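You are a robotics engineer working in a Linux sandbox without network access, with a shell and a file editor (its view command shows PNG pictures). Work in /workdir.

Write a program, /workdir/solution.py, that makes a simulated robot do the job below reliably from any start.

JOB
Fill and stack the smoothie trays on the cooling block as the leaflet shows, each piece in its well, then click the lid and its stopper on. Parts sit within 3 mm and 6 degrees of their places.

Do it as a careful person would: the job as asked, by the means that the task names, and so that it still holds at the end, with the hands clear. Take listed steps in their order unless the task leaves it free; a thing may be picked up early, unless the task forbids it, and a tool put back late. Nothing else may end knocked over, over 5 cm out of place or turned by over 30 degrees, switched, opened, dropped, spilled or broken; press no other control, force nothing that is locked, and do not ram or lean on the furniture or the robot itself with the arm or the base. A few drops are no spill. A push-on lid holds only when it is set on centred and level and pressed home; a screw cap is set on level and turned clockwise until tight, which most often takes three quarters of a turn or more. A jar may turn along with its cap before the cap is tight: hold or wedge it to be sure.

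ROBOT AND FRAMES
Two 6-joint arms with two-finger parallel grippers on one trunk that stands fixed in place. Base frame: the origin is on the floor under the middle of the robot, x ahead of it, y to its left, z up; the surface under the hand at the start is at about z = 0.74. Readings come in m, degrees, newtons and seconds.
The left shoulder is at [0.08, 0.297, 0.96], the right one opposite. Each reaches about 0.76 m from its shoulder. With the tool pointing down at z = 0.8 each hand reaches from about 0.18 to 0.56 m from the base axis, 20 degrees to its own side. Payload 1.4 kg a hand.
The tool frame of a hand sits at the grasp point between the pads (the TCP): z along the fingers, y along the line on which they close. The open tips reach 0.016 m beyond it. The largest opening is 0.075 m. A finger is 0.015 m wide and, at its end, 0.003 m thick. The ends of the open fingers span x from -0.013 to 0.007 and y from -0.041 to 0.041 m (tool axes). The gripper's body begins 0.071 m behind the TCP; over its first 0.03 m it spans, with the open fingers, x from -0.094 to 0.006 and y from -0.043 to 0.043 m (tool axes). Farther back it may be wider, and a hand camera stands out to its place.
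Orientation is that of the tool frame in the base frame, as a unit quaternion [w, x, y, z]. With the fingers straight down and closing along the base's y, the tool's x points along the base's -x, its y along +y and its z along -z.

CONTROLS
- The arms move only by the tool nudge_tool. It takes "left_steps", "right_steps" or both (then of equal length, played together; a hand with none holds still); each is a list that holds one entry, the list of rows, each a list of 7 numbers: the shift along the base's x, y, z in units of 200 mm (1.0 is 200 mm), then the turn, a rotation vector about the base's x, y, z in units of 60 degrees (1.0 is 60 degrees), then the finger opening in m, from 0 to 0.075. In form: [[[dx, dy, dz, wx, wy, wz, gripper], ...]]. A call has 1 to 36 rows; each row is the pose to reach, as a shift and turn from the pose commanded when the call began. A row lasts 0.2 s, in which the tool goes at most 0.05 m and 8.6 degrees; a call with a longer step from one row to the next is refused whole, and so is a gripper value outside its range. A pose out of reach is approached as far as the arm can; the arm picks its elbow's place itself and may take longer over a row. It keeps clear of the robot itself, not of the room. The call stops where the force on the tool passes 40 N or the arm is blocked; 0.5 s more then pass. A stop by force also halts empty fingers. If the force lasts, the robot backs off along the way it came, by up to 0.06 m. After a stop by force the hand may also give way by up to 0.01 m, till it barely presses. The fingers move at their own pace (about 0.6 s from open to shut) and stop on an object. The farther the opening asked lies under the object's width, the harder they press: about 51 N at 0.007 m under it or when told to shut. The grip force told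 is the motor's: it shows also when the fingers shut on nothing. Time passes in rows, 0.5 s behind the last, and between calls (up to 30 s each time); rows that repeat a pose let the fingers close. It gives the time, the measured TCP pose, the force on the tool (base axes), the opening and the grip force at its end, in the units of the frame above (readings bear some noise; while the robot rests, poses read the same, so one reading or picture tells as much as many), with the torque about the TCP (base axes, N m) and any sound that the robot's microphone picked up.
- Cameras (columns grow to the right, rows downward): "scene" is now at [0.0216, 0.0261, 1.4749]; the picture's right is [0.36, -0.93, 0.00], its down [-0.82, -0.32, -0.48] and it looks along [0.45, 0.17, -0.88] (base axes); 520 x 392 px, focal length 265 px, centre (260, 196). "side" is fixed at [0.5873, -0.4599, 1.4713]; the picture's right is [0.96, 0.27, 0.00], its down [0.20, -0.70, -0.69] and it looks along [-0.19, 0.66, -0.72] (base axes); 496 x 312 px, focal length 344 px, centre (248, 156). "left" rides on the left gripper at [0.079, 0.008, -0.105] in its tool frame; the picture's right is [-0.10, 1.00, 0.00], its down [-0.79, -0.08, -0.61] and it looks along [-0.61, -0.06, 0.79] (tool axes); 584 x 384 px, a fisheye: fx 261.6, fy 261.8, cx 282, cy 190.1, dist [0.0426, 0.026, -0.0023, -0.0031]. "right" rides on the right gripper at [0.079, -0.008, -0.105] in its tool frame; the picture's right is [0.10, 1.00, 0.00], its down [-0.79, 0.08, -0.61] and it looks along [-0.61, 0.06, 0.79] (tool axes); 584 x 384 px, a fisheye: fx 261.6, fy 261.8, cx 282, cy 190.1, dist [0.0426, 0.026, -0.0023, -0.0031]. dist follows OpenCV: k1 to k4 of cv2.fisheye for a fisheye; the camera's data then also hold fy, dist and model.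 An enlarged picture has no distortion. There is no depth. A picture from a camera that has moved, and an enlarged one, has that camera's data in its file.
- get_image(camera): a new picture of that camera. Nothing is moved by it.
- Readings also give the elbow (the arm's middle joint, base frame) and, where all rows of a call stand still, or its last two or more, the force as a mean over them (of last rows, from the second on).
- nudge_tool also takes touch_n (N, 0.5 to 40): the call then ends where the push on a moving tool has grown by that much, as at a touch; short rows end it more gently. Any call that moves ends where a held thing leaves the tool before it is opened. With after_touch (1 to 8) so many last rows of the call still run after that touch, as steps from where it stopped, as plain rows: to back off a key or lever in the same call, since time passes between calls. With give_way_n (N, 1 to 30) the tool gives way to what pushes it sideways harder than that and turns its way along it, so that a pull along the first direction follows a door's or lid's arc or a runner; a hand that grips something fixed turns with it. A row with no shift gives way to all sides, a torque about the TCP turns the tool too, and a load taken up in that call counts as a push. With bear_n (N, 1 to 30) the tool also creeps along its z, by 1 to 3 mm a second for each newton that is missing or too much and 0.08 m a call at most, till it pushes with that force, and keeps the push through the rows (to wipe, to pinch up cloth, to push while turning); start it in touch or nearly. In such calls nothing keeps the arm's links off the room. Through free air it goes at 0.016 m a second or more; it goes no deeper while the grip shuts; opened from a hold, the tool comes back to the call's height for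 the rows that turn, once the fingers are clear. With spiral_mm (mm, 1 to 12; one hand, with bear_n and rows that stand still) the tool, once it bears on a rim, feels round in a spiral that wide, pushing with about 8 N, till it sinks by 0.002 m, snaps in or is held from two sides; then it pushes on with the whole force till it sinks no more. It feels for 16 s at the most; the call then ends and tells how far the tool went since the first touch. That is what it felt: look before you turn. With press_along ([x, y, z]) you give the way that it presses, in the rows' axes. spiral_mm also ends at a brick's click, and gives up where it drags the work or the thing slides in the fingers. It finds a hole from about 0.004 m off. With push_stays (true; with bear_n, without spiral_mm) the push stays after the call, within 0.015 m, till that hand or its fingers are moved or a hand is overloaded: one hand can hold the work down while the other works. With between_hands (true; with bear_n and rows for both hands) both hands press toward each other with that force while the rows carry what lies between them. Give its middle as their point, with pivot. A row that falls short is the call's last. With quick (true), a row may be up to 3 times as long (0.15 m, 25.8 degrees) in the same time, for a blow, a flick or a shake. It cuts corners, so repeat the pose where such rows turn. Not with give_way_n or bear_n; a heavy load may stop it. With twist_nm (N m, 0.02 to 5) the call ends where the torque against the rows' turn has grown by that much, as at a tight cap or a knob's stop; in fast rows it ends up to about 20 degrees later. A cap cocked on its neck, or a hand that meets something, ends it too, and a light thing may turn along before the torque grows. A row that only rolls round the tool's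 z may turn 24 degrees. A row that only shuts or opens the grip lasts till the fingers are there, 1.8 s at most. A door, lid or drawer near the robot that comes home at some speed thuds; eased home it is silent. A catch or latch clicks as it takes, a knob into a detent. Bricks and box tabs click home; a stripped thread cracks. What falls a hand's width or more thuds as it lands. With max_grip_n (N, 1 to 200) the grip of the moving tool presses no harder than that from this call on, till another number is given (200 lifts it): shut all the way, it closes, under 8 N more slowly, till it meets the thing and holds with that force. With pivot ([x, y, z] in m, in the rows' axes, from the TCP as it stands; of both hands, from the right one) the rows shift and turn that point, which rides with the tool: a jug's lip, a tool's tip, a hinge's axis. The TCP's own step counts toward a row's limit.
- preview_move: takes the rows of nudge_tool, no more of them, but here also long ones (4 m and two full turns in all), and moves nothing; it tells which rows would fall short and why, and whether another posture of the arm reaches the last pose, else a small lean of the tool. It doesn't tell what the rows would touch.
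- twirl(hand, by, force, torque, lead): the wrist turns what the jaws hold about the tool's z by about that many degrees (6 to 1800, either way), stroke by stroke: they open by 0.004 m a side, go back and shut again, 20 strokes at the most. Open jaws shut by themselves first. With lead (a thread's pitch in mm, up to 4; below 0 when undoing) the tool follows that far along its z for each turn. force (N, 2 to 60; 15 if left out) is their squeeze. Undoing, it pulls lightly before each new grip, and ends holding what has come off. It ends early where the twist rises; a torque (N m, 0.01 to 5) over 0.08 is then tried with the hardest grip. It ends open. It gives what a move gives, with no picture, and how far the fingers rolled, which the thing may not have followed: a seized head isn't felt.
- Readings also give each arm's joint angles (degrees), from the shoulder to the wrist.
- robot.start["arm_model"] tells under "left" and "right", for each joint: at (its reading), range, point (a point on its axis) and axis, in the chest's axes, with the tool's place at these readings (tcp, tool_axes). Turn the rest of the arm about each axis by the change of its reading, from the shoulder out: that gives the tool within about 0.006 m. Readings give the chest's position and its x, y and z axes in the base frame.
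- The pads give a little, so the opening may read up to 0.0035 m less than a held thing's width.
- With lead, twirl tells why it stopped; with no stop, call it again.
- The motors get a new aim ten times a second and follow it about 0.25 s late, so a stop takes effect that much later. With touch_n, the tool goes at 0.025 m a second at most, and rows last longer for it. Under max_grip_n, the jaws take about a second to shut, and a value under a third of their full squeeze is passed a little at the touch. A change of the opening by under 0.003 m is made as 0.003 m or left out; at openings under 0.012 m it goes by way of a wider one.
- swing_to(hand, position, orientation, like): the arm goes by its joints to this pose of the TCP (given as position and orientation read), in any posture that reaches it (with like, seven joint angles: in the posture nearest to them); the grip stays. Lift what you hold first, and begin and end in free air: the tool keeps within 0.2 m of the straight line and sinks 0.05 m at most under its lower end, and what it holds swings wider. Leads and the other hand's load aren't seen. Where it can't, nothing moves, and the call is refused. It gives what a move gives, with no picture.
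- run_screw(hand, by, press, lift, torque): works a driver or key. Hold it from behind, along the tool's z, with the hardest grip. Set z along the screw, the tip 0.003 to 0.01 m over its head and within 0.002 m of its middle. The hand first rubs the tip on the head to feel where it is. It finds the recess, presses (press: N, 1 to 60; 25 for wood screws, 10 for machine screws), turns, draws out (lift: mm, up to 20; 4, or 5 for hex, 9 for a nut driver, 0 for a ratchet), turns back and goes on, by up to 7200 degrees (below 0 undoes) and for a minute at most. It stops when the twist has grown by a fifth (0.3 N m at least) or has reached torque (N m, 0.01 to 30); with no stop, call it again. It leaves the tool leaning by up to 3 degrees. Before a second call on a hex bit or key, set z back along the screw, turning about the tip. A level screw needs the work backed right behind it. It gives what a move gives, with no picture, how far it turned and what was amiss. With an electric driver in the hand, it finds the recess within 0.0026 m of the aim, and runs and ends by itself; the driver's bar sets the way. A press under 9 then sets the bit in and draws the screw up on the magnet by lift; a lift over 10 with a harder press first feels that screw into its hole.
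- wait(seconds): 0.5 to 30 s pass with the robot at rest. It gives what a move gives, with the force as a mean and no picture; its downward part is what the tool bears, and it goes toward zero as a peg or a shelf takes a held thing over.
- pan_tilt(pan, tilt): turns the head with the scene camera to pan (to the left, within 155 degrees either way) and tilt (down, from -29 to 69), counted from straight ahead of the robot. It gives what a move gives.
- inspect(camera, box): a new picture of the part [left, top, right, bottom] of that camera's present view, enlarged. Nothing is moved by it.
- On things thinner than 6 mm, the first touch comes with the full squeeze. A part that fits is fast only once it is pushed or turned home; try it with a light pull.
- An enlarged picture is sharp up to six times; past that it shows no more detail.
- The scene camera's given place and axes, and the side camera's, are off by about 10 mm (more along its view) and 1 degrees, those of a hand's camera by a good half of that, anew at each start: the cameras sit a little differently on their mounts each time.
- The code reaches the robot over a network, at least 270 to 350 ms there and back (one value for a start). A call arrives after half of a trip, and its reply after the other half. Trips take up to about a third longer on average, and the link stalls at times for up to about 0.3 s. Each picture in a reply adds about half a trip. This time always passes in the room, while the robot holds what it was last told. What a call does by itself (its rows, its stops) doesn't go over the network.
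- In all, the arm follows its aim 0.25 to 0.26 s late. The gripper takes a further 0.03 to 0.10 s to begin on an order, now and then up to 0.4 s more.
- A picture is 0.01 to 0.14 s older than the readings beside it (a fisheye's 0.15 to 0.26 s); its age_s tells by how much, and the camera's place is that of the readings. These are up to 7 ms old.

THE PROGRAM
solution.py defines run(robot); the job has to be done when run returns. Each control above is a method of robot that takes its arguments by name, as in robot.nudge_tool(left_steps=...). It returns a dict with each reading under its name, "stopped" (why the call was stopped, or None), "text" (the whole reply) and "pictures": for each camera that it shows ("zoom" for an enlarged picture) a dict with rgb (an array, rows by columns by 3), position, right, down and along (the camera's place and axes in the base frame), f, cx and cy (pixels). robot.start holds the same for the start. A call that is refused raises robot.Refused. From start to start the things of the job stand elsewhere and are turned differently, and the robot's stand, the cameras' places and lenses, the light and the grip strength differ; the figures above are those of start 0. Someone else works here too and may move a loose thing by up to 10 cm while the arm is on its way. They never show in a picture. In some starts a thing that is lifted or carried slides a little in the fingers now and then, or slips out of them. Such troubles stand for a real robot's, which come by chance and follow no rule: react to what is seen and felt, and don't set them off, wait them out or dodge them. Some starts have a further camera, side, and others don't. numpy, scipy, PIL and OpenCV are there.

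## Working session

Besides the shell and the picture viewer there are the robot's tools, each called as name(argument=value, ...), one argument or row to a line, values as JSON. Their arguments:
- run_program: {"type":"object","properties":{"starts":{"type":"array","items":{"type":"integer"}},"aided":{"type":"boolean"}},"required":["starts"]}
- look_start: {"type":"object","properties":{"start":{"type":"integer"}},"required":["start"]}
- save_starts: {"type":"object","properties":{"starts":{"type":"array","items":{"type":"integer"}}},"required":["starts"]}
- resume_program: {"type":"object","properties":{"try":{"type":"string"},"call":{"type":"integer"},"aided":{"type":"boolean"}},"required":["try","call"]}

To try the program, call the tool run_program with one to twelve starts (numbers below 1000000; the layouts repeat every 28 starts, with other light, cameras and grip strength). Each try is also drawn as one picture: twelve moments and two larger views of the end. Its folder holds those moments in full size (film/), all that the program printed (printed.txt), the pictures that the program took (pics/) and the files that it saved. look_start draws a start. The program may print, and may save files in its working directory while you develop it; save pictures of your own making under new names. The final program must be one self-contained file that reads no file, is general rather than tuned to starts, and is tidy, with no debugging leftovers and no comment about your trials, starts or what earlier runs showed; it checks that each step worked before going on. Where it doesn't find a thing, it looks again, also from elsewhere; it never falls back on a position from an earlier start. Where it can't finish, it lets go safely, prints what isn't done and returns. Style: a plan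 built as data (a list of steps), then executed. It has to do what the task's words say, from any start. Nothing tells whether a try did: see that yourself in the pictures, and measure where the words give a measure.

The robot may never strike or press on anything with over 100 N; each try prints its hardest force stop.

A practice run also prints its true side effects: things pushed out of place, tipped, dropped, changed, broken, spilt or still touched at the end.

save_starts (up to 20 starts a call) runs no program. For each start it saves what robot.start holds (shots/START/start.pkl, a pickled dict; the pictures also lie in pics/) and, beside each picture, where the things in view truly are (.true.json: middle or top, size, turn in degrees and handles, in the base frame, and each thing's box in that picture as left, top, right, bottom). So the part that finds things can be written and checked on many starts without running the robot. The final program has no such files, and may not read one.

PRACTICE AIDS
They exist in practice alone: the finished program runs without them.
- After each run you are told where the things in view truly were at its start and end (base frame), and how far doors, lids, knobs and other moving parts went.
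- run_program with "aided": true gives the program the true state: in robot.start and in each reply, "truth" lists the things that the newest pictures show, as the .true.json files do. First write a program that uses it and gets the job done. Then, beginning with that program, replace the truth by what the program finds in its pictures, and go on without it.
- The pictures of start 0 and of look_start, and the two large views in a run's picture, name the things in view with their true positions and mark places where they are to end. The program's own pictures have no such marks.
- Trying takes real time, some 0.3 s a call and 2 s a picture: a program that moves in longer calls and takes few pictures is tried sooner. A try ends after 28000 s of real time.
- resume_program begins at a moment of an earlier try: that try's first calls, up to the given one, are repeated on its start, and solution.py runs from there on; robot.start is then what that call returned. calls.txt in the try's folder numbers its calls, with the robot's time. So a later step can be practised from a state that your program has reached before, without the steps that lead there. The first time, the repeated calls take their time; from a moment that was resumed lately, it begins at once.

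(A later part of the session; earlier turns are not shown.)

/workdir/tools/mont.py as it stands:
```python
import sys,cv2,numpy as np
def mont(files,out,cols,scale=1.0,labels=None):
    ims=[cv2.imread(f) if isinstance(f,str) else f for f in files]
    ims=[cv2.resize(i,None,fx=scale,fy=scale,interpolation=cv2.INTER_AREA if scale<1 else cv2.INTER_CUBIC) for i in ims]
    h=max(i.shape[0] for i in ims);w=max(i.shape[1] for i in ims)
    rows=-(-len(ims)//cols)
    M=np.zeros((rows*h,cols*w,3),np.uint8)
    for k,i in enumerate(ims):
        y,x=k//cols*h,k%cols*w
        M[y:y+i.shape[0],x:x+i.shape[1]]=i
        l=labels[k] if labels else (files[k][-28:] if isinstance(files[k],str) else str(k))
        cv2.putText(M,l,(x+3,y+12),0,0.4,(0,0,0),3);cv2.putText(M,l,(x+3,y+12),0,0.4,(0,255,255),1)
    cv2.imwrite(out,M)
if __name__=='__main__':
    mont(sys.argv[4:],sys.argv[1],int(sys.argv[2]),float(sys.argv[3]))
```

```bash
cd /workdir && cat src/h_skills.py src/y_steps.py
```

```text
# ---------------------------------------------------------------- handling

HOVER = 0.04
SEEKING = np.vstack([0 * X, 0 * X, around(0, 0.0015)[[0, 6, 3, 9]], 0 * X, around(0, 0.0028)[[0, 6, 2, 8, 4, 10]]])
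TIPPING, INSET = 0.006, 0.004
CORNERS = np.array(list(product((1, -1), (1, -1), [0])))
PLAY = {**dict.fromkeys(PIECES, np.array([0.0015, 0.0007, 0.0006, 4 * DEG, 6 * DEG, 6 * DEG])),
        "stopper": np.array([0.003, 0.0007, 0.003, 3 * DEG, 14 * DEG, 6 * DEG]),
        **dict.fromkeys((*TRAYS, "lid"), freedom(0.006, 4, 4))}
SIGHTING_ERROR = np.diag(freedom(0.0008, 0.2, 0.2) ** 2)


class Worker:
    """The two arms and the head, and what they can do together."""

    def __init__(self, robot):
        self.robot = robot
        self.arms = [Arm(robot, side) for side in ARM_BASES]
        self.room = Room(robot)
        self.ready, self.held, self.step = False, None, None
        self.tried, self.misses, self.clicked = [], 0, set()

    def get_ready(self):
        for arm in self.arms:
            arm.anchor()
            arm.glide(np.linspace(arm.motors, arm.PARKED[arm.side], 20), 0.042)
            arm.find_mount()
        self.room.survey_flats()
        self.room.level_camera()
        self.survey()
        for arm in self.arms:
            self.calibrate(arm)
            self.park(arm)
        self.ready = True

    def survey(self):
        """Clear the head's view and look over the table, or with a full hand only at the stack."""
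        if self.held:
            self.stand_by()
            self.room.follow_stack()
        else:
            for arm in self.arms:
                self.park(arm)
            self.room.survey_flats()
            self.room.survey_small()

    def travel(self, arm, goal, terrain, load=(), clearance=0.018, **options):
        """Go to some joint angles: straight up, over all that is in the way, and straight down."""
        points = np.vstack([hand_points(arm.gap), hand_points(max(arm.opening, arm.gap)), *load])
        line = np.linspace(arm.motors, goal, int(np.abs(goal - arm.motors).max() / DEG) + 2)
        lift = np.zeros(len(line))
        for _ in range(3):
            lift += (terrain.lift_needed(arm.calibration.tool(raised(line, lift)), points) + clearance).clip(0)
            lift = np.minimum(np.maximum.accumulate(lift), np.maximum.accumulate(lift[::-1])[::-1])
        lift = ndimage.uniform_filter1d(ndimage.maximum_filter1d(lift, 17), 15, mode="nearest")
        path = [raised(line[0], np.linspace(0, lift[0], 8)), raised(line, lift), raised(goal, np.linspace(lift[-1], 0, 8))]
        arm.glide(np.vstack(path), np.r_[[0.018] * 8, [0.04] * len(line), [0.018] * 8], **options)

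    def park(self, arm):
        if np.abs(arm.motors - arm.PARKED[arm.side]).max() > 15 * DEG:
            self.travel(arm, arm.PARKED[arm.side], Terrain(self.room), hold=1)

    def vantage(self, arm, place, roll):
        """Joint angles from which the hand camera sees a place well, with the wrist rolled about so."""
        offset = place - ARM_BASES[arm.side]
        azimuth, distance = np.arctan2(offset[1], offset[0]), norm(offset[:2])
        lean, back, rolls = np.array(list(product(np.arange(0, 55, 5) * DEG, np.arange(0, 0.35, 0.02), (roll, roll / 2)))).T
        poses = level(place, azimuth) @ frame(np.outer(-back, X) + 0.095 * Z) @ turn(Y, np.pi - lean) @ turn(Z, rolls)
        joints = arm.calibration.joints(poses)
        seen = (inv(poses @ arm.calibration.mount) @ [*place, 1])[:, :3]
        off_axis = np.arccos(unit(seen) @ unit(np.array([0, -0.25, 1])))
        return joints[np.argmin(5 * norm(seen, axis=1) + 2 * off_axis ** 2 + 0.3 * lean + 0.3 * np.abs(rolls - roll)
                                + 100 * (joint_margin(joints) < 2 * DEG))]

    def calibrate(self, arm):
        """Learn an arm's errors by looking from several sides at parts that the head has measured."""
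        tour = {"left": [("pink tray", 20), ("yellow tray", 70), ("green tray", -70), ("lid", -40), ("lid", 60)],
                "right": [("lid", -70), ("lid", 0), ("lid", 70)]}[arm.side]
        terrain, cast_known = Terrain(self.room), False
        for kind, roll in tour:
            for thing in self.room.all(kind):
                self.travel(arm, self.vantage(arm, thing.place, roll * DEG), terrain, clearance=0.05)
                view = arm.look(around(thing.place, 0.14))
                if not cast_known:
                    view.cast = arm.camera.cast = cast_like(view, self.room.overview)
                    cast_known = True
                found = Fit(thing.pose, 0, None)
                for shift in (0 * X, *around(0, 0.025)[::2]):
                    if found.support < 0.55:
                        again = fit([view], SHAPES[kind], moved(thing.pose, shift), freedom(0.02, 5, 5), 0.025)
                        found = max(found, again, key=support_of)
                if found.support > 0.4:
                    arm.calibration.learn(arm.links, inv(view.pose) @ found.pose, thing.pose, SIGHTING_ERROR + 9 * found.covariance)

    def stand_by(self):
        """Take the held thing to the side of the stack."""
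        grasp, arm = self.held, self.held.arm
        aside = self.room.top.place - ARM_BASES[arm.side]
        joints = np.array([0, 33, 85, 62, 0, 0]) * DEG
        joints[AZIMUTH] = np.arctan2(aside[1], aside[0]) + (42 if arm.side == "left" else -42) * DEG
        joints[ROLL] = arm.motors[ROLL]
        terrain, points = Terrain(self.room), np.vstack([hand_points(arm.gap), grasp.load])
        lift = terrain.lift_needed(arm.calibration.tool(joints), points) + 0.025
        self.travel(arm, raised(joints, max(lift, 0)), terrain, [grasp.load])

    def sight(self, arm, thing, other_views=()):
        """A resting thing's pose as the arm's own camera sees it."""
        shape = SHAPES[thing.kind]
        view = arm.look(around(thing.place, shape.radius + 0.024))
        if thing.kind in SMALL:
            place = spotted(view, thing)
            if place is None:
                raise Setback(f"the {thing.kind} is no longer where it was")
            thing.pose = frame(place, thing.pose[:3, :3])
            found = resting_pose([view, *other_views], thing, self.room.floors(place))
        else:
            found = fit([view], shape, thing.pose, freedom(0.004, 0.7, 1), 0.008)
        if found.support < 0.35:
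            raise Setback(f"the {thing.kind} does not look as it did")
        return self.room.top_up(found.pose) if thing.kind in PIECES else found.pose

    def check_hold(self):
        """Measure with the hand camera how the held thing lies in the fingers. Returns the view."""
        grasp, arm, kind = self.held, self.held.arm, self.held.thing.kind
        place, top = transform(arm.tool, grasp.point), self.room.top
        view = arm.look(around(place, SHAPES[kind].radius + 0.015))
        if kind in PIECES:
            walls = [transform(top.pose, solid) for solid in BODIES[top.kind] if solid[:, 2].max() == 0]
            view.hidden |= view.cover([wall + 0.0015 * Z for wall in walls if view.scale(wall.mean(0)) > view.scale(place)])
        eye, view.pose = view.pose, inv(arm.tool) @ view.pose
        found = fit([view], SHAPES[kind], inv(grasp.hold), PLAY[kind], 0.006 if kind in SMALL else 0.012)
        if found.support < 0.3:
            grasp.direct = False
            raise Setback(f"the {kind} is not in the hand as it should be")
        grasp.hold, view.pose = inv(found.pose), eye
        return view

    def watch_hold(self):
        """Measure with the head where the held tray or lid is, which also takes up what the arm is off by."""
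        self.check_hold()
        grasp, thing = self.held, self.held.thing
        expected = grasp.arm.tool @ inv(grasp.hold)
        view = self.room.look(around(expected[:3, 3] - 0.015 * Z, 0.125))
        found = fit([view], SHAPES[thing.kind], expected, freedom(0.003, 1, 1.5, 0.002), 0.008)
        if found.support > 0.25:
            grasp.hold = inv(found.pose) @ grasp.arm.tool
        return view, grasp.arm.tool @ inv(grasp.hold)

    def terrain_around(self, thing):
        return Terrain(self.room, thing if thing.kind in SMALL else None)

    def choose(self, things, seat):
        """The handiest grasp on any of some things."""
        grasps = []
        for thing in sorted(things, key=lambda thing: norm(thing.place - self.room.top.place)):
            terrain, tries = self.terrain_around(thing), sum(norm(pose[:3, 3] - thing.place) < 0.03 for pose in self.tried)
            for arm in self.arms:
                grasps.append(best_grasp(arm, terrain, thing, seat, self.tried))
                grasps[-1].cost += 2 * tries
                if grasps[-1].cost < 2.5:
                    return grasps[-1]
        best = min(grasps, key=lambda grasp: grasp.cost)
        if np.isinf(best.cost):
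            raise Setback(f"no {best.thing.kind} is within reach")
        return best

    def approach(self, grasp, seat):
        """Hover over a thing and look at it again from close by, till the grasp planned from there holds good."""
        thing, failed = grasp.thing, self.tried
        head_views = [self.room.look(around(thing.place, 0.03))] if thing.kind in SMALL else []
        head_views = [view for view in head_views if spotted(view, thing) is not None]
        for attempt in range(4):
            arm, planned, grasp.arm.opening = grasp.arm, grasp, grasp.opening
            self.tried = [*failed, planned.pose]
            self.travel(arm, raised(arm.calibration.joints(planned.pose), HOVER), Terrain(self.room))
            thing.pose = self.sight(arm, thing, head_views)
            grasp = best_grasp(arm, self.terrain_around(thing), thing, seat, failed, planned.pose, 1 + 2 * attempt)
            shift, spin = difference(grasp.pose, planned.pose)
            if grasp.cost > planned.cost + 10:
                grasp = self.choose([thing], seat)
            elif norm(shift) < 0.012 and norm(spin) < (20 + 5 * attempt) * DEG:
                return grasp
            if grasp.arm is not arm:
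                self.park(arm)
        raise Setback(f"no steady grasp was found for the {thing.kind}")

    def pick(self, grasp, seat):
        grasp = self.approach(grasp, seat)
        arm, thing, grip = grasp.arm, grasp.thing, GRIPS[grasp.thing.kind]
        arm.poise(grasp.pose, grip.point, 0.019)
        arm.settle(moved(grasp.pose, 0.017 * Z), grip.point, 0.0025, rounds=3)
        if arm.settle(grasp.pose, grip.point, 0.001, rounds=3) > 0.004:
            arm.rise(0.02)
            raise Setback(f"the fingers did not get round the {thing.kind}")
        arm.settle(grasp.pose, grip.point, 0.001, rounds=2)
        arm.shut(grip.force)
        if thing.kind == "stopper" and arm.gap > 0.017:
            grasp.width, grasp.direct = FLANGE_WIDTH, False
        if abs(arm.gap + 0.0015 - grasp.width) > (0.0022 if thing.kind in TRAYS else 0.005):
            arm.open(grasp.opening)
            arm.rise(0.02)
            raise Setback(f"the fingers did not close on the {thing.kind}")
        grasp.hold = grasp.hold @ frame((transform(inv(grasp.pose) @ arm.tool, grip.point) - grip.point) * [1, 0, 1])
        self.held, arm.clicked = grasp, False
        self.room.things.remove(thing)
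        arm.rise(0.02)
        self.check_hold()

    def carry(self, goals, costs=0):
        """Take the held thing to just over the handiest of some goal poses, and return that one."""
        grasp, arm, terrain = self.held, self.held.arm, Terrain(self.room)
        costs = costs + pose_costs(arm, terrain, goals @ grasp.hold, grasp.opening)
        if np.isinf(costs.min()):
            grasp.direct = False
            raise Setback(f"the {grasp.thing.kind} can't be put down as it is held")
        goal = goals[costs.argmin()]
        self.travel(arm, raised(arm.calibration.joints(goal @ grasp.hold), HOVER), terrain, [grasp.load])
        return goal

    def lower(self, goal, height, tolerance, rounds=5, foot=(0, 0, 0)):
        """Creep until the held thing, or a given point of it, is at a height over its goal. Returns the miss."""
        grasp = self.held
        radius = max(SHAPES[grasp.thing.kind].radius, 0.02)
        return grasp.arm.settle(moved(goal @ grasp.hold, height * Z), transform(inv(grasp.hold), foot), tolerance, rounds, radius)

    def release(self):
        grasp, self.held = self.held, None
        self.room.things.append(Thing(grasp.thing.kind, grasp.arm.tool @ inv(grasp.hold)))
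        grasp.arm.open(grasp.opening)
        grasp.arm.rise(0.018)

    def set_down(self):
        """Put the held part where the left arm can take it well."""
        grasp, thing = self.held, self.held.thing
        goal = self.carry(*relay_poses(grasp, self.room))
        self.room.relays.append((goal[:3, 3], np.cross(goal[:3, :3] @ np.cross(thing.pose[2, :3], Z), Z)))
        with suppress(Setback):
            self.check_hold()
        grasp.arm.poise(goal @ grasp.hold, grasp.point, 0.012)
        self.lower(goal, 0.002 * (thing.kind != "stopper"), 0.0015, rounds=3)
        self.release()

    def put_back(self):
        """Let go of the held thing where it was taken."""
        grasp, arm = self.held, self.held.arm
        self.travel(arm, raised(arm.calibration.joints(grasp.pose), HOVER), Terrain(self.room), [grasp.load])
        arm.poise(grasp.pose, TIPS, 0.005)
        self.release()

    def aim(self, seat):
        """A seat's pose as the holding hand's camera sees it."""
        top, arm = self.room.top, self.held.arm
        seen = inv(arm.calibration.camera(arm.links)) @ self.sight(arm, top)
        arm.calibration.learn(arm.links, seen, top.pose, 2 * SIGHTING_ERROR)
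        self.check_hold()
        return arm.calibration.camera(arm.links) @ seen @ inv(top.pose) @ seat

    def fill(self, seat):
        """Lay the held piece into its well, with the fingertips kept just clear of the well's ridge."""
        grasp, arm, miss = self.held, self.held.arm, 0
        for height, tolerance, rounds in ((0.007, 0.002, 2), (0.0025, 0.0009, 4), (0.0025, 0.0009, 6)):
            goal = self.aim(seat)
            shift, spin = difference(goal @ grasp.hold, arm.tool)
            if norm(shift) > 0.02 or norm(spin) > 5 * DEG:
                arm.poise(goal @ grasp.hold, grasp.point, 0.013)
            ridge = WELL_RIDGE_Z - WELL_FLOOR_Z - drop_of(grasp.thing.kind, np.eye(4))
            clear = ridge + 0.0025 - transform(grasp.hold, np.vstack(finger_solids(arm.gap)))[:, 2].min()
            miss = self.lower(goal, max(height, clear) + 0.0012 * (miss > 1.5), tolerance, rounds) / tolerance
        self.release()

    def nest(self, seat):
        """Dip a corner of the held tray or lid into the rim below, draw it against that rim's walls and lay it level."""
        grasp, arm, kind, top = self.held, self.held.arm, self.held.thing.kind, self.room.top
        view, pose = self.watch_hold()
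        view.hidden = view.cover([np.vstack(BODIES[kind])], pose)
        below = fit([view], SHAPES[top.kind], top.pose, freedom(0.003, 0.1, 1, 0.0003), 0.004)
        if below.support < 0.2 or norm(difference(below.pose, top.pose)[0]) > 0.005:
            raise Setback(f"the {top.kind} is no longer where it was")
        corner = CORNERS[np.argsort(-CORNERS @ grasp.hold[:3, 3])[self.misses % 4]]
        self.misses += 1
        foot = corner * [*RIM_HALF - WALL, 0] - drop_of(kind, np.eye(4)) * Z
        tipped = seat @ frame(foot, rotation(np.cross(Z, corner * TIPPING / [*2 * RIM_HALF, 1]))) @ frame(-foot)
        outward = seat[:3, :3] @ corner
        arm.poise(tipped @ grasp.hold, transform(inv(grasp.hold), foot), 0.017)
        self.lower(moved(tipped, -INSET * outward), 0.010, 0.002, 3, foot)
        self.watch_hold()
        self.lower(moved(tipped, -INSET * outward), FOOT[kind] - 0.004, 0.001, 4, foot)
        self.lower(tipped, FOOT[kind] - 0.004, 0.001, 1, foot)
        arm.push(arm.motors, transform(inv(grasp.hold), foot), 1.6 * outward)
        shift = (transform(arm.tool @ inv(grasp.hold), foot) - transform(seat, foot)) * [1, 1, 0]
        target = moved(seat, shift) @ grasp.hold
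        arm.push(arm.calibration.joints(target), TIPS, outward - 6 * Z)
        return target

    def stack(self, seat):
        arm = self.held.arm
        arm.push(arm.calibration.joints(self.nest(seat)), TIPS, 0 * Z)
        self.release()

    def click_home(self, target):
        """Press the held part down, and let go of it once it has clicked."""
        grasp, kind = self.held, self.held.thing.kind
        grasp.arm.press(target, grasp.point)
        if not grasp.arm.clicked:
            grasp.arm.rise(0.015)
            raise Setback(f"the {kind} did not click")
        self.clicked.add(kind)
        self.release()

    def close(self, seat):
        self.click_home(self.nest(seat))

    def sight_hole(self, goal):
        """The mouth of the lid's hole, measured in the same close view as the held stopper."""
        view, grasp = self.check_hold(), self.held
        stopper = view.cover(BODIES["stopper"], grasp.arm.tool @ inv(grasp.hold))
        view.hidden |= ndimage.binary_dilation(stopper, iterations=6)
        return fit([view], KNOB, goal, freedom(0.002, 0.1, 0.01), 0.003).pose

    def plug(self, seat):
        """Put the held stopper's peg into the lid's hole, aiming a little differently after each miss, and press it home."""
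        grasp, arm, goal, peg = self.held, self.held.arm, self.aim(seat), FOOT["stopper"]
        for _ in range(4):
            arm.poise(goal @ grasp.hold, grasp.point, peg + 0.010)
            self.lower(goal, peg + 0.004, 0.0015, 3, -peg * Z)
            aside = SEEKING[self.misses % len(SEEKING)] - arm.drift(grasp.point, 0.002)
            self.misses += 1
            goal = self.sight_hole(goal)
            self.lower(moved(goal, aside), peg + 0.002, 0.0004, 8, -peg * Z)
            arm.dip()
            goal = self.sight_hole(goal)
            tip = transform(inv(goal) @ arm.tool @ inv(grasp.hold), -peg * Z)
            if tip[2] < -0.0022 or arm.clicked:
                return self.click_home(goal @ grasp.hold)
            arm.rise(0.012)
        raise Setback("the stopper missed its hole")

    def recover(self):
        """After a setback: get the arms in hand again, and see whether the held thing is still there."""
        grasp = self.held
        if grasp and grasp.arm.clicked:
            self.clicked.add(grasp.thing.kind)
            grasp.arm.open(grasp.opening)
            self.held = None
        for arm in self.arms:
            arm.back_off()
        if self.held:
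            grasp.arm.rest(hold=5)
            if grasp.arm.gap < max(0.3 * grasp.width, grasp.width - 0.008):
                self.held = None

    def leave(self):
        """Put back what is held and take the hands away."""
        for _ in range(3):
            with suppress(Setback, self.robot.Refused):
                self.recover()
                if self.held:
                    self.put_back()
        for arm in self.arms:
            with suppress(Setback, self.robot.Refused):
                self.park(arm)

    def is_done(self, step, was_done):
        room = self.room
        if step.action != "fill":
            return step.part in (room.stacked if step.action == "stack" else self.clicked)
        if step.onto != room.top.kind:
            return step.onto in room.stacked
        if any(room.on_stack(flat) for flat in room.all(*RISE) if flat is not room.top):
            return was_done
        return room.sits(step.part, seat_of(step, room.top.pose), 1.5 if was_done else 1.0)

    def search(self, kind):
        """Look for a missing part with the head turned other ways, then with the hand cameras behind the stack."""
        room, found = self.room, self.room.search(kind)
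        for arm, way in product(self.arms, around(0, 0.13)[::3]) if kind in SMALL else ():
            if not found:
                place = (room.top.place + way) * [1, 1, 0] + BOARD_Z * Z
                self.survey()
                self.travel(arm, raised(self.vantage(arm, place, 0), 0.13), Terrain(room))
                found = [thing for thing in room.find_small(arm.look(around(place, 0.15))) if thing.kind == kind and thing.support > SURE]
        room.things = distinct(found + room.things)
        return [thing for thing in found if thing in room.things]

    def fetch(self, plan, todo):
        """Pick up the part for the next step, but before that any piece that lies astray on the stack."""
        room, top = self.room, self.room.top
        seats = {step: seat_of(step, top.pose) for step in plan if step.onto == top.kind}
        taken = [seat[:3, 3] for step, seat in seats.items() if step not in todo]
        loose = [thing for thing in room.things if thing.kind not in PIECES or all(norm(thing.place - place) > 0.012 for place in taken)]
        strays = [thing for thing in loose if thing.kind in PIECES and room.on_stack(thing) and thing.support > SURE]
        if strays:
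            things = strays[:1]
            self.step = min((step for step in seats if step in todo and step.part == things[0].kind),
                            key=lambda step: norm(seats[step][:3, 3] - things[0].place), default=None)
        else:
            self.step, kind = todo[0], todo[0].part
            spare = [thing for thing in loose if thing.kind == kind][:sum(step.part == kind for step in todo)]
            things = [thing for thing in spare if thing.support > SURE] or self.search(kind) or [thing for thing in spare if thing in room.things]
            if not things:
                raise Setback(f"no {kind} is in sight")
        self.pick(self.choose(things, seats.get(self.step)), seats.get(self.step))

    def attempt(self, plan, todo):
        """One try at getting on with the steps that are still to do."""
        if not self.held:
            self.fetch(plan, todo)
        if self.held.direct:
            seats = turned_copies(self.step.part, seat_of(self.step, self.room.top.pose))
            getattr(self, self.step.action)(self.carry(seats))
        elif self.held.thing.kind in TRAYS:
            self.put_back()
        else:
            self.set_down()

# ---------------------------------------------------------------- the plan

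# What the leaflet shows in each tray's wells, from the bottom tray up.
FILLINGS = {
    "yellow tray": {"long 1": "date", "long 2": "date", "middle": "banana", "round 1": "banana", "round 2": "banana"},
    "green tray": {"long 1": "nut", "long 2": "nut", "middle": "apricot", "round 1": "banana", "round 2": "banana"},
    "pink tray": {"long 1": "date", "long 2": "date", "middle": "banana", "round 1": "apricot", "round 2": "apricot"},
}


TRIES = 14


def make_plan():
    plan, below = [], "block"
    for tray, filling in FILLINGS.items():
        plan += [Step("stack", tray, below, None)] + [Step("fill", piece, tray, well) for well, piece in filling.items()]
        below = tray
    return plan + [Step("close", "lid", below, None), Step("plug", "stopper", "lid", None)]


def describe(step):
    return f"{step.part} in the {step.onto} ({step.well})" if step.well else f"{step.part} on the {step.onto}"


def carry_out(worker, plan):
    """Work through the plan, looking before every try at what is done. Returns the steps that are left."""
    todo, tries = plan, Counter()
    while todo and tries[todo[0]] <= TRIES:
        try:
            worker.recover()
            if not worker.ready:
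                worker.get_ready()
            worker.survey()
            if not worker.held:
                todo = [step for step in plan if not worker.is_done(step, step not in todo)]
            if todo and not tries[todo[0]]:
                worker.tried, worker.misses = [], 0
            if todo and tries[todo[0]] < TRIES:
                worker.attempt(plan, todo)
        except (Setback, worker.robot.Refused) as setback:
            print(f"{describe(todo[0])}: {setback}")
        tries.update(todo[:1])
    return todo


def run(robot):
    worker = Worker(robot)
    left = carry_out(worker, make_plan())
    worker.leave()
    print("Not done: " + "; ".join(map(describe, left)) if left else "All steps are done.")
```

```bash
cd /workdir && cat tools/lib.py | head -170; echo ------; cat tools/t19.py; echo -----; cat tools/ed.py; echo -----; cat tools/dev.py; echo ----; cat tools/x5.py
```

```text
import glob,pickle,sys,time,json
for _f in sorted(glob.glob('/workdir/src/[a-z]_*.py')): exec(compile(open(_f).read(),_f,'exec'))
from mont import mont
np.set_printoptions(precision=2,suppress=True,linewidth=190)
CAST=np.array([-.055,.04])
def draw(view,shape,pose,im=None,col=(255,255,255)):
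    if im is None: im=view.rgb[...,::-1].clip(0,255).astype(np.uint8).copy()
    P,N=samples(view,shape,pose)
    for u in view.project(P):cv2.circle(im,tuple(np.round(u).astype(int)),0,col,-1)
    return im
def crop(im,uv,r,size=240):
    M=np.array([[1,0,r-uv[0]],[0,1,r-uv[1]]],float)*size/(2*r);return cv2.warpAffine(im,M,(size,size))
def toolT(r,h):
    q=r[h+'_orientation'];return frame(r[h+'_position'],Rotation.from_quat([*q[1:],q[0]]).as_matrix())
def survey_logs():
    for f in sorted(glob.glob('/workdir/runs/007_*/log.pkl')):
        log=pickle.load(open(f,'rb'));Zs=[]
        for n,kw,r,c in log:
            if 'left_position' in r:last=r
            if n=='get_image':tr=r['truth']
            if n=='inspect':Zs.append((kw['camera'],r['pictures']['zoom'],r.get('aim'),last))
        yield f.split('start')[-1][:-8],log[0][2],tr,Zs
def edge_pixels(v,sh,pose,reach=.001):
    P,N=outline_samples(v,sh.solids,pose,.001) if not sh.edges else edge_samples(v,sh.edges,pose);u=v.project(P);ok=v.shows(u);u,N=u[ok],N[ok];sc=v.scale(pose[:3,3])
    o,w=edge_candidates(v,sh,u,N,reach*sc,np.clip(.0008*sc,1.5,3.5));w=w*np.exp(-.5*(o/(reach*sc))**2);i=w.argmax(1);k=np.arange(len(i));ok=w[k,i]>.4
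    return (u+N*o[k,i][:,None])[ok]
def sdist(v,solids,pose,u):
    ds=[]
    for so in solids:
        px=v.project(transform(pose,so));h=px[cv2.convexHull(px.astype(np.float32),returnPoints=False)[:,0]];n=unit((np.roll(h,-1,0)-h)[:,::-1]*[1,-1])
        ds.append((u@n.T-(h*n).sum(1)).max(1))
    return np.min(ds,0)/v.scale(pose[:3,3])
MD=np.r_[[1e3]*3,[1/DEG]*3]
def dif(a,b): return np.concatenate(difference(a,b))*MD
COLS=[(255,0,0),(0,160,0),(0,0,255),(0,0,0),(200,0,200),(0,160,255),(160,160,0)]
def plot(series,xr,yr,dx,dy,size=(420,280)):
    im=np.full((size[1],size[0],3),255,np.uint8);f=lambda x,y:(int((x-xr[0])/(xr[1]-xr[0])*size[0]),int((yr[1]-y)/(yr[1]-yr[0])*size[1]))
    for x in np.arange(np.ceil(xr[0]/dx),xr[1]/dx)*dx:cv2.line(im,f(x,yr[0]),f(x,yr[1]),(220 if x else 120,)*3)
    for y in np.arange(np.ceil(yr[0]/dy),yr[1]/dy)*dy:cv2.line(im,f(xr[0],y),f(xr[1],y),(220 if y else 120,)*3)
    for k,(xs,ys) in enumerate(series):
        for x,y in zip(xs,ys):cv2.circle(im,f(x,y),2,COLS[k%7],-1)
    return cv2.rectangle(im,(0,0),(size[0]-1,size[1]-1),0)
def bundle(solids,d,colour,items,fr,sd=3,its=4):
    """items: list of (view,pose); each view gets its own pose within fr. d in mm."""
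    d=np.array(d,float);d0=d.copy();poses=[p for v,p in items]
    for it in range(its):
        sh=Shape(colour,.02,solids(d));F=[fit([v],sh,p,fr,.004) for v,p in items];poses=[f.pose for f in F];U=[edge_pixels(v,sh,p,.001) for (v,_),p in zip(items,poses)]
        for _ in range(3):
            H=np.eye(len(d))/sd**2;g=(d-d0)/sd**2;RR=[];back=[]
            for (v,p0),p,u in zip(items,poses,U):
                r,J=derivative(lambda x:sdist(v,solids(d+x[6:]*1e3),moved(p,x[:3],x[3:6]),u)/.0002,np.zeros(6+len(d)),2e-5);J[:,6:]/=1e3;w=.3/(1+r*r)
                A=J.T@(J*w[:,None]);b=J.T@(w*r);A[:6,:6]+=np.diag(fr**-2);b[:6]+=dif(p,p0)/MD/fr**2;Ai=inv(A[:6,:6]);K=A[6:,:6]@Ai
                H=H+A[6:,6:]-K@A[:6,6:];g=g+b[6:]-K@b[:6];RR.append(r);back.append((Ai@b[:6],K.T))
            st=-np.linalg.solve(H,g);d=d+st;poses=[moved(p,*(-a-K@st).reshape(2,3)) for p,(a,K) in zip(poses,back)]
    E=np.array([dif(p,p0) for p,(v,p0) in zip(poses,items)]);print(colour,len(items),d,'res',(np.median(abs(np.concatenate(RR)))*.2).round(3),'sup',np.percentile([f.support for f in F],[10,50]),'shift',E.mean(0)[:3],E.std(0)[:3]);return d,poses
def calls(d):
    f=open((d if d[0]=='/' else '/workdir/runs/'+d)+'/calls.pkl','rb');L=[]
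    while 1:
        try:L.append(pickle.load(f))
        except Exception:return L
def unpack(r):
    r=dict(r);r['pictures']={k:{**p,'rgb':cv2.imdecode(p['rgb'],1)} for k,p in r.get('pictures',{}).items()};return r
class Replay:
    def __init__(s,L):s.L=[c for c in L if c[0]!='note'];s.start=unpack(s.L[0][2]);s.i=0
    def __getattr__(s,n):
        def f(**k):
            s.i+=1
            while s.L[s.i][0]!=n or s.L[s.i][1].get('camera')!=k.get('camera'):s.i+=1
            return unpack(s.L[s.i][2])
        return f
def qof(r,h):
    a=r[h+'_joint angles'];m=1 if h=='left' else -1;return np.array([-m*a[0],a[1],a[3],a[4],m*(a[5]-90),-m*a[6]])
def show(d,a=0,b=9999):
    n=-1
    for c in calls(d):
        if c[0]=='note':
            if a<=n<=b and 'msg' in c[2]:print('   #',c[2]['msg'])
            continue
        n+=1
        if not a<=n<=b:continue
        if c[0]=='nudge_tool':
            h='left' if 'left_steps' in c[1] else 'right';r=c[2];rows=np.array(c[1][h+'_steps'][0]);f=lambda v,k=1:' '.join(f'{x:.{k}f}' for x in v)
            print(n,h[0],len(rows),'d',f(rows[-1,:3]*200),'| p',f(np.array(r[h+'_position'])*1e3),'| q',f(qof(r,h)),'| F',f(r[h+'_contact_force'],0),'| g',round(r[h+'_finger_gap']*1e3,1),r[h+'_finger_force'],r['stopped'] or '',r.get('sound',''))
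        else:print(n,c[0],c[1].get('camera',''))
def pics(d,ns,cols=4,scale=.7,out='v/a.png'):
    L=[c for c in calls(d) if c[0]!='note'];ns=[n for n in ns if n<len(L) and L[n][2]['pictures']]
    mont([list(unpack(L[n][2])['pictures'].values())[0]['rgb'][...,::-1] for n in ns],out,cols,scale,[str(n) for n in ns])
def lags(d,h='left',a=0,b=9999):
    B=frame(ARM_BASES[h]);out=[];C=np.eye(4)
    for n,c in enumerate([c for c in calls(d) if c[0]!='note']):
        if c[0]=='swing_to' and c[1]['hand']==h:o=c[1]['orientation'];C=frame(c[1]['position'],Rotation.from_quat([*o[1:],o[0]]).as_matrix());row=np.zeros(6);k=0
        elif c[0]=='nudge_tool' and h+'_steps' in c[1]:row=np.array(c[1][h+'_steps'][0][-1]);C=moved(C,row[:3]*.2,row[3:6]*60*DEG);k=len(c[1][h+'_steps'][0])
        else:continue
        if a<=n<=b:out.append((n,k,row[:3]*200,inverse(inv(B)@C)/DEG-qof(c[2],h),dif(C,toolT(c[2],h)),c[2]))
    return out
def log(d,a=0,b=99999,pat='',skip='^(settle|sits|calibrate)'):
    import re;n=-1
    for c in calls(d):
        if c[0]!='note':
            n+=1
            if a<=n<=b and not pat and (c[2].get('stopped') or c[2].get('heard')):print(n,'!!',(c[2]['stopped'] or '')[:70],c[2].get('heard'))
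        elif a<=n<=b and 'msg' in c[2] and re.search(pat,c[2]['msg']) and (pat or not re.search(skip,c[2]['msg'])):print(n,c[2]['msg'])
def notes(d):
    n=-1;C=[];N=[]
    for c in calls(d):
        if c[0]!='note':n+=1;C.append(c)
        else:N.append((n,c[2]))
    return C,N
def viewof(C,n,pose,cast):return View(unpack(C[n][2])['pictures']['zoom'],pose,cast)
SH={s.colour:s for k,s in SHAPES.items() if k!='stopper'}
def fitpic(C,n,k,size=None):
    v=viewof(C,n,*k['view']);sh=SHAPES[k['kind']] if 'kind' in k else SH[k['colour']];im=draw(v,sh,k['pose'],draw(v,sh,k['start'],col=(255,0,0)));return im
def fitpics(sel,cols=4,scale=.6):
    ims=[];lab=[]
    for d,ns in sel.items():
        C,N=notes(d)
        for n,k in N:
            if n in ns and 'view' in k:ims.append(fitpic(C,n,k));lab.append(f"{d[9:]}:{n} {k['sup']:.2f}")
    mont(ims,'v/a.png',cols,scale,lab)
def moves(d,thr=.004):
    """truth changes of things that are far from both TCPs or not held"""
    C,N=notes(d);prev=None;out=[]
    for n,c in enumerate(C):
        r=c[2]
        if 'left_position' in r:last=r
        t=r.get('truth')
        if not t:continue
        if prev and len(prev)==len(t):
            for a,b in zip(prev,t):
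                dd=norm(np.subtract(a['centre'],b['centre']))
                held=any(l[h+'_finger_force']>1.5 and norm(np.subtract(l[h+'_position'],x['centre']))<b['size'][0] for h in('left','right') for l,x in((last,b),))
                if a['name']==b['name'] and dd>thr and not held:out.append(f"{n} t={last['time_s']:.0f} {b['name']} {a['centre']}->{b['centre']} tilt {b['tilt']}")
        prev=t
    return out
def head(d,k=75):
    f=open(f'runs/{d}/calls.pkl','rb');C=[];N=[]
    while len(C)<k:
        try:c=pickle.load(f)
        except EOFError:break
        (N.append((len(C)-1,c[2])) if c[0]=='note' else C.append(c))
    return C,N
np.set_printoptions(linewidth=200,suppress=True)
------
from lib import *
from types import SimpleNamespace as NS
def world(st):
    room=object.__new__(Room);room.__dict__.update(st['room']);room.relays=st['room'].get('relays',st['room'].get('half_righted',[]));room.things=[Thing(*t) for t in st['things']];arms=[]
    for side,v in zip(ARM_BASES,st['arms']):c=Calibration(ARM_BASES[side],v[2]);c.values=v[0];arms.append(NS(side=side,calibration=c))
    return room,arms
if __name__=='__main__':
 for d in sys.argv[1:]:
  C,N=notes(d)
  for n,k in N:
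    if 'state' in k:st=k['state']
    if k.get('msg','').startswith('===') :s0=st
    if k.get('who')=='resting':last=k
    if (k.get('msg','').startswith('approach') or 'within reach' in k.get('msg','')) and 'tray' not in k['msg'].split(' at ')[0].split(':')[-1] and tilt_of(last['pose'])>TOPPLED:
        room,arms=world(s0);th=min(room.all(last['kind']),key=lambda t:norm(t.place-last['pose'][:3,3]));th.pose=room.top_up(last['pose']);out=''
        for it in range(4):
            g=min((best_grasp(a,Terrain(room,th),th,None) for a in arms),key=lambda g:g.cost);room.things.remove(th)
            P,c=relay_poses(g,room);c=c+pose_costs(g.arm,Terrain(room),P@g.hold,g.opening);p=P[c.argmin()]
            out+=f' {np.arccos(th.pose[2,2])/DEG:.0f} [{g.arm.side[0]} w{g.width*1e3:.0f} c{g.cost:.0f} l{tilt_of(g.pose)/DEG:.0f} -> ({p[0,3]:.2f},{p[1,3]:.2f}) c{c.min():.0f} l{tilt_of(p@g.hold)/DEG:.0f}]';th.pose=p;room.things.append(th)
            if tilt_of(p)<45*DEG:break
        print(d[9:],n,th.kind,out,round(tilt_of(p)/DEG))
def at(d,n):
    C,N=notes(d);return (C,N,*world([k['state'] for m,k in N if 'state' in k and m<=n][-1]))
def lastpic(C,n,cam):return max(i for i in range(n+1) if C[i][0]=='inspect' and C[i][1]['camera']==cam)
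def why(room,arms,th,top=6):
    import lib
    T=Terrain(room,th);taken,held,w,c=holds(th);P=th.pose@taken
    for a in arms:
        J=a.calibration.joints(P);m=joint_margin(J);ok=np.where(m>-3*DEG)[0];R=[]
        for i in ok:
            cr=T.crowding(P[i:i+1],hand_points(w[i]+GRIPS[th.kind].opening))[0]
            rd=transform(a.calibration.base@forward(J[i]),np.vstack([PALM,HAND_CAMERA]));op=(rd[:,::2]-[PLATE_EDGE,PLATE_TOP]).max(-1).min()
            R.append((cr+25*((.024-op).clip(0)/.016)**2+c[i]+10*(m[i]<0),cr,op*1e3,w[i]*1e3,c[i],tilt_of(P[i])/DEG,*J[i]/DEG))
        print(a.side,len(ok));print(np.array(sorted(R)[:top]).round(0))
def track(d,a,b,zmin=.8):
    C,N=notes(d);prev={}
    for n in range(a,min(b,len(C))):
        out=[]
        for i,t in enumerate(C[n][2].get('truth') or []):
            key=(i,t['name']);v=(*np.round(np.array(t['centre'])*1e3).astype(int).tolist(),int(t['yaw']),int(t['tilt']))
            if t['centre'][2]>zmin and prev.get(key)!=v and (key in prev or t['size'][0]>.1):out.append(f"{t['name'].split()[0][:4]}{i}{v}".replace(' ',''))
            prev[key]=v
        if out:print(n,*out)
-----
def sub(f,*pairs):
    f='/workdir/'+(f if '/' in f else 'src/'+f);s=open(f).read()
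    for a,b in zip(pairs[::2],pairs[1::2]):
        assert a in s,(f,a);s=s.replace(a,b)
    open(f,'w').write(s)
def put(f,name,text,after=None):
    """replace (or insert after `after`) a def/class by name; text='' deletes"""
    import re
    f='/workdir/'+(f if '/' in f else 'src/'+f);L=open(f).read().split('\n')
    def span(name):
        I=[i for i,l in enumerate(L) if re.match(r' *(def|class) '+name+r'[(:]',l)];assert len(I)==1,(name,I);i=I[0];ind=len(L[i])-len(L[i].lstrip());j=i+1
        while j<len(L) and (not L[j].strip() or len(L[j])-len(L[j].lstrip())>ind):j+=1
        while not L[j-1].strip():j-=1
        return i,j,ind
    i,j,ind=span(after or name);new=text.strip('\n').split('\n') if text else []
    if after:L[j:j]=['']*(1 if ind else 2)+new
    else:L[i-(0 if text else 1 if ind else 2):j]=new
    open(f,'w').write('\n'.join(L))
-----

# ---- development tracing (never part of the final file)
import sys as _sys
_MD=np.r_[[1e3]*3,[1/DEG]*3]
def _f(v,k=1):return '['+' '.join(f'{x:.{k}f}' for x in np.ravel(v))+']'
def _d(a,b):return _f(np.concatenate(difference(a,b))*_MD)
def _p(p):return f'{_f(p[:3,3]*1e3)} yaw {yaw_of(p)/DEG:.0f} tilt {np.arccos(np.clip(p[2,2],-1,1))/DEG:.1f}'
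def say(msg,**k):Rec.me.note('log',msg=msg,cpu=time.process_time(),**k)
def _wrap(cls,name,after=None,before=None):
    f=getattr(cls,name)
    def g(s,*a,**k):
        b=before(s,*a,**k) if before else None
        r=f(s,*a,**k)
        if after:after(s,r,b,*a,**k)
        return r
    setattr(cls,name,g)
_fit=fit;LAST={}
def fit(views,shape,start,*a,**k):
    r=_fit(views,shape,start,*a,**k);who=_sys._getframe(1).f_code.co_name;LAST[who]=(r,start)
    if who in('sight','check_hold','watch_hold','nest','calibrate','sight_hole'):say(f'{who} {shape.colour} sup {r.support:.2f} d {_d(r.pose,start)}',who=who,view=(views[0].pose,views[0].cast),start=start,pose=r.pose,colour=shape.colour,sup=r.support)
    return r
_rp=resting_pose
def resting_pose(views,thing,floors,*a,**k):
    r=_rp(views,thing,floors,*a,**k);say(f'resting {thing.kind} sup {r.support:.2f} {_p(r.pose)} floors {_f(floors,3)}',who='resting',views=[(v.pose,v.cast,v.n) for v in views],start=thing.pose.copy(),pose=r.pose,kind=thing.kind,floors=floors,sup=r.support);return r
_wrap(Camera,'enlarge',lambda s,r,b,*a:setattr(r,'n',Rec.me.n))
def state(w):
    r=w.room;g=w.held
    return dict(arms=[(a.calibration.values,a.calibration.covariance,a.calibration.mount,a.camera.cast,a.aim,a.links,a.opening) for a in w.arms],room={k:v for k,v in r.__dict__.items() if k in('stacked','board','table_edge','misalignment','head','relays')},cast=r.camera.cast,things=[(t.kind,t.pose,t.support) for t in r.things],clicked=w.clicked,step=w.step and tuple(w.step),held=g and (g.arm.side,g.thing.kind,g.thing.pose,g.pose,g.hold,g.width,g.direct))
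def _survey(w,r,b):say('survey '+'/'.join(k[0] for k in w.room.stacked)+' '+' '.join(f'{k[:3]}{len(w.room.all(k))}' for k in BODIES if w.room.all(k)),state=state(w),who='survey',stack_view=w.room.stack_view.n)
_wrap(Worker,'survey',_survey)
_wrap(Worker,'attempt',before=lambda w,plan,todo:say(f'=== {describe(todo[0])}',state=state(w),step=tuple(todo[0])))
def _g(g):return f'{g.arm.side} {g.thing.kind} at {_p(g.thing.pose)} cost {g.cost:.1f} w {g.width} lean {tilt_of(g.pose)/DEG:.0f} direct {g.direct}'
_wrap(Worker,'choose',lambda w,g,b,*a:say('choose '+_g(g)))
_wrap(Worker,'approach',lambda w,g,b,*a:say('approach '+_g(g)))
_wrap(Worker,'carry',lambda w,r,b,*a:say(f'carried to {_p(r)} lean {tilt_of(r@w.held.hold)/DEG:.0f}',state=state(w),goal=r))
_wrap(Worker,'lower',lambda w,r,b,goal,h,*a,**k:say(f'lowered h {h*1e3:.1f} miss {r*1e3:.1f} off {_d(w.held.arm.tool@inv(w.held.hold),goal)}',state=state(w),goal=goal))
_wrap(Arm,'settle',lambda s,r,b,t,p,tol,*a,**k:say(f'settle {Rec.me.n-b} calls miss {r*1e3:.1f}/{tol*1e3:.1f} off {_d(s.tool@frame(p),t@frame(p))}',who='settle',calls=Rec.me.n-b,miss=r,tol=tol),lambda *a,**k:Rec.me.n)
_wrap(Arm,'shut',lambda s,r,b,*a:say(f'shut gap {s.gap*1e3:.1f} force {s.grip_force}'))
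_n=nested
def nested(t,b):r=_n(t,b);say(f'nested {r} {t.kind} d {_d(t.pose,b.pose@frame(RISE[t.kind]*Z))}');return r
_wrap(Arm,'press',lambda s,r,b,*a:say(f'press {s.clicked} calls {Rec.me.n-b}'),lambda *a:Rec.me.n)
def _sits(s,r,b,kind,seat,*a):
    f=LAST.pop('fits',None)
    if f:say(f'sits {kind} {r} sup {f[0].support:.2f} d {_d(f[0].pose,seat)}',who='sits',kind=kind,seat=seat,pose=f[0].pose,sup=f[0].support,ok=r,quiet=1)
_wrap(Room,'sits',_sits)
_print=print
def print(*a):say('PRINT '+' '.join(map(str,a)));LAST['print']=' '.join(map(str,a));LAST['n']=LAST.get('n',0)+1
def restore(robot,d,call):
    """Rebuild a Worker from the last state note at or before a call of an earlier try."""
    f=open(f'/workdir/runs/{d}/calls.pkl','rb');n=-1;first=None
    while n<=call:
        try:c=pickle.load(f)
        except EOFError:break
        first=first or c[2]
        if c[0]!='note':n+=1
        elif 'state' in c[2]:note=c[2]
    st=note['state'];robot.start=dict(robot.start,pictures={k:{**p,'rgb':cv2.imdecode(p['rgb'],1)} for k,p in first['pictures'].items()})
    w=Worker(robot);w.ready=True;w.step=st.get('step') and Step(*st['step']);w.clicked=st['clicked'];w.room.__dict__.update(st['room']);w.room.camera.cast=st['cast'];w.room.things=[Thing(*t) for t in st['things']]
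    for a,v in zip(w.arms,st['arms']):a.calibration.values,a.calibration.covariance,a.calibration.mount,a.camera.cast,a.aim,a.links,a.opening=v;a.anchored=True
    if st['held']:side,kind,tp,*rest=st['held'];w.held=Grasp(0,w.arms[side=='right'],Thing(kind,tp),*rest)
    return w,note
_run=run
def run(robot):
    robot=Rec(robot)
    try:(globals().get('experiment') or _run)(robot)
    except Exception:print(traceback.format_exc()[-900:])
    _print('cpu',round(time.process_time()),'prints',LAST.get('n'),LAST.get('print','')[:70])
_wrap(Arm,'push',lambda s,r,b,j,p,F:say(f'push {_f(F)} moved {_d(s.tool@frame(p),b@frame(p))}'),lambda s,*a:s.tool)
----

def experiment(robot):
    rel=Worker.release;once=[]
    def release(w):
        g=w.held
        if g.thing.kind=='stopper' and not g.direct and not once:
            once.append(1);a=g.arm;rel(w);a.opening=0.;p=a.tool
            a.glide([a.calibration.joints(moved(p,(0,-.025,0))),a.calibration.joints(moved(p,(0,-.025,-.016))),a.calibration.joints(moved(p,(0,.012,-.016))),a.calibration.joints(moved(p,(0,.012,.02)))],.005);return
        rel(w)
    Worker.release=release
    w=Worker(robot);left=carry_out(w,[s for s in make_plan() if s.action!='fill']);w.leave();print('left',len(left))
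```

```bash
cd /workdir && cat tools/rec.py; echo ----; cat tools/grade.py; ls; ls runs 2>/dev/null | tail -15
```

```text
import pickle,time,traceback
def _pack(r):
    r=dict(r);r['pictures']={k:{**p,'rgb':cv2.imencode('.png',p['rgb'])[1]} for k,p in r.get('pictures',{}).items()};return r
class Rec:
    def __init__(s,robot):s.r=robot;s.start=robot.start;s.Refused=robot.Refused;s.f=open('calls.pkl','wb');s.n=0;pickle.dump(('start',{},_pack(robot.start)),s.f);Rec.me=s
    def note(s,tag,**k):pickle.dump(('note',tag,k),s.f);s.f.flush()
    def __getattr__(s,n):
        def f(**k):
            r=getattr(s.r,n)(**k);s.n+=1;pickle.dump((n,k,_pack(r)),s.f);s.f.flush();return r
        return f
----
from lib import *
import re,os
def grade(d,verbose=True):
    C,N=notes(d);M=[(n,k['msg']) for n,k in N if 'msg' in k];seen={};fl={}
    for c in C:
        T=c[2].get('truth') or []
        for t in T:
            if t['size'][0]>.15 or 'stopper' in t['name']:fl[t['name'].split()[0] if 'lid' not in t['name'] else 'lid']=t
        for tr in TRAYS:
            t=[t for t in T if t['name'].startswith(tr.split()[0])]
            if not t:continue
            P=level(t[0]['centre'],t[0]['yaw']*DEG)
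            for wl,kind in FILLINGS[tr].items():
                for p in T:
                    l=transform(inv(P),p['centre'])-[*WELLS[wl],-.001 if kind=='banana' else -.003]
                    if kind in p['name'] and norm(l)<.012:seen[tr,wl]=(norm(l)*1e3,abs((p['yaw']-t[0]['yaw']+90)%180-90)*(kind not in ROUND),min(p['tilt'],180-p['tilt']))
    S=np.array(list(seen.values())).reshape(-1,3);last=[c[2] for c in C if 'time_s' in c[2]][-1]
    ch=['cooling','yellow','green','pink','lid','vent'];rel=' '.join(''.join(f'{v:+.0f}' for v in (np.subtract(fl[b]['centre'],fl[a]['centre'])*1e3-[0,0,z])) for a,b,z in zip(ch,ch[1:],(28,31,31,25,16)) if a in fl and b in fl)
    V={}
    for n,k in N:
        if k.get('who')=='sits':V[tuple((k['seat'][:3,3]/.02).round())]=dif(k['pose'],k['seat'])*[1,1,1,0,0,k['kind'] not in ROUND]
    V=np.array(list(V.values())).reshape(-1,6)
    print(f"{d} calls {len(C)} t {last['time_s']:.0f} snaps {sum('snap' in str(c[2].get('heard')) for c in C)} thuds {[n for n,c in enumerate(C) if 'thud' in str(c[2].get('heard'))]}"+(f" | true {len(S)} off {np.median(S[:,0]):.1f}/{S[:,0].max():.1f} yaw {S[:,1].max():.0f} tilt {S[:,2].max():.0f} | {rel}" if len(S) else '')+(f" | seen {norm(V[:,:3],axis=1).max():.1f}mm {abs(V[:,5]).max():.1f}deg" if len(V) else ''))
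    P=[(n,m[6:]) for n,m in M if m.startswith('PRINT')];prev=None
    for n,m in P:
        m=re.sub(r'the (left|right) arm did not get there: stopped in row \d+ |; the commanded pose.*|the | tray| in the','',m)
        m=m[:90] if 'Traceback' not in m and 'File' not in m else m[-400:]
        if verbose:print(f'\n    {n} {m}' if m!=prev and prev else f'    {n} {m}' if not prev else f' ,{n}',end='')
        prev=m
    print()
if __name__=='__main__':
    for r in sys.argv[1:]:
        for d in sorted(glob.glob(f'runs/{r}*'),key=lambda s:int(s.split('start')[1])):os.system(f'rm -rf {d}/pics');grade(d[5:])
pics
runs
shots
solution.py
src
start0
states.pkl
tools
v
031_start11
031_start15
031_start4
032_start11
032_start14
032_start15
032_start16
032_start17
032_start19
032_start20
032_start22
032_start27
032_start4
032_start6
032_start9
```

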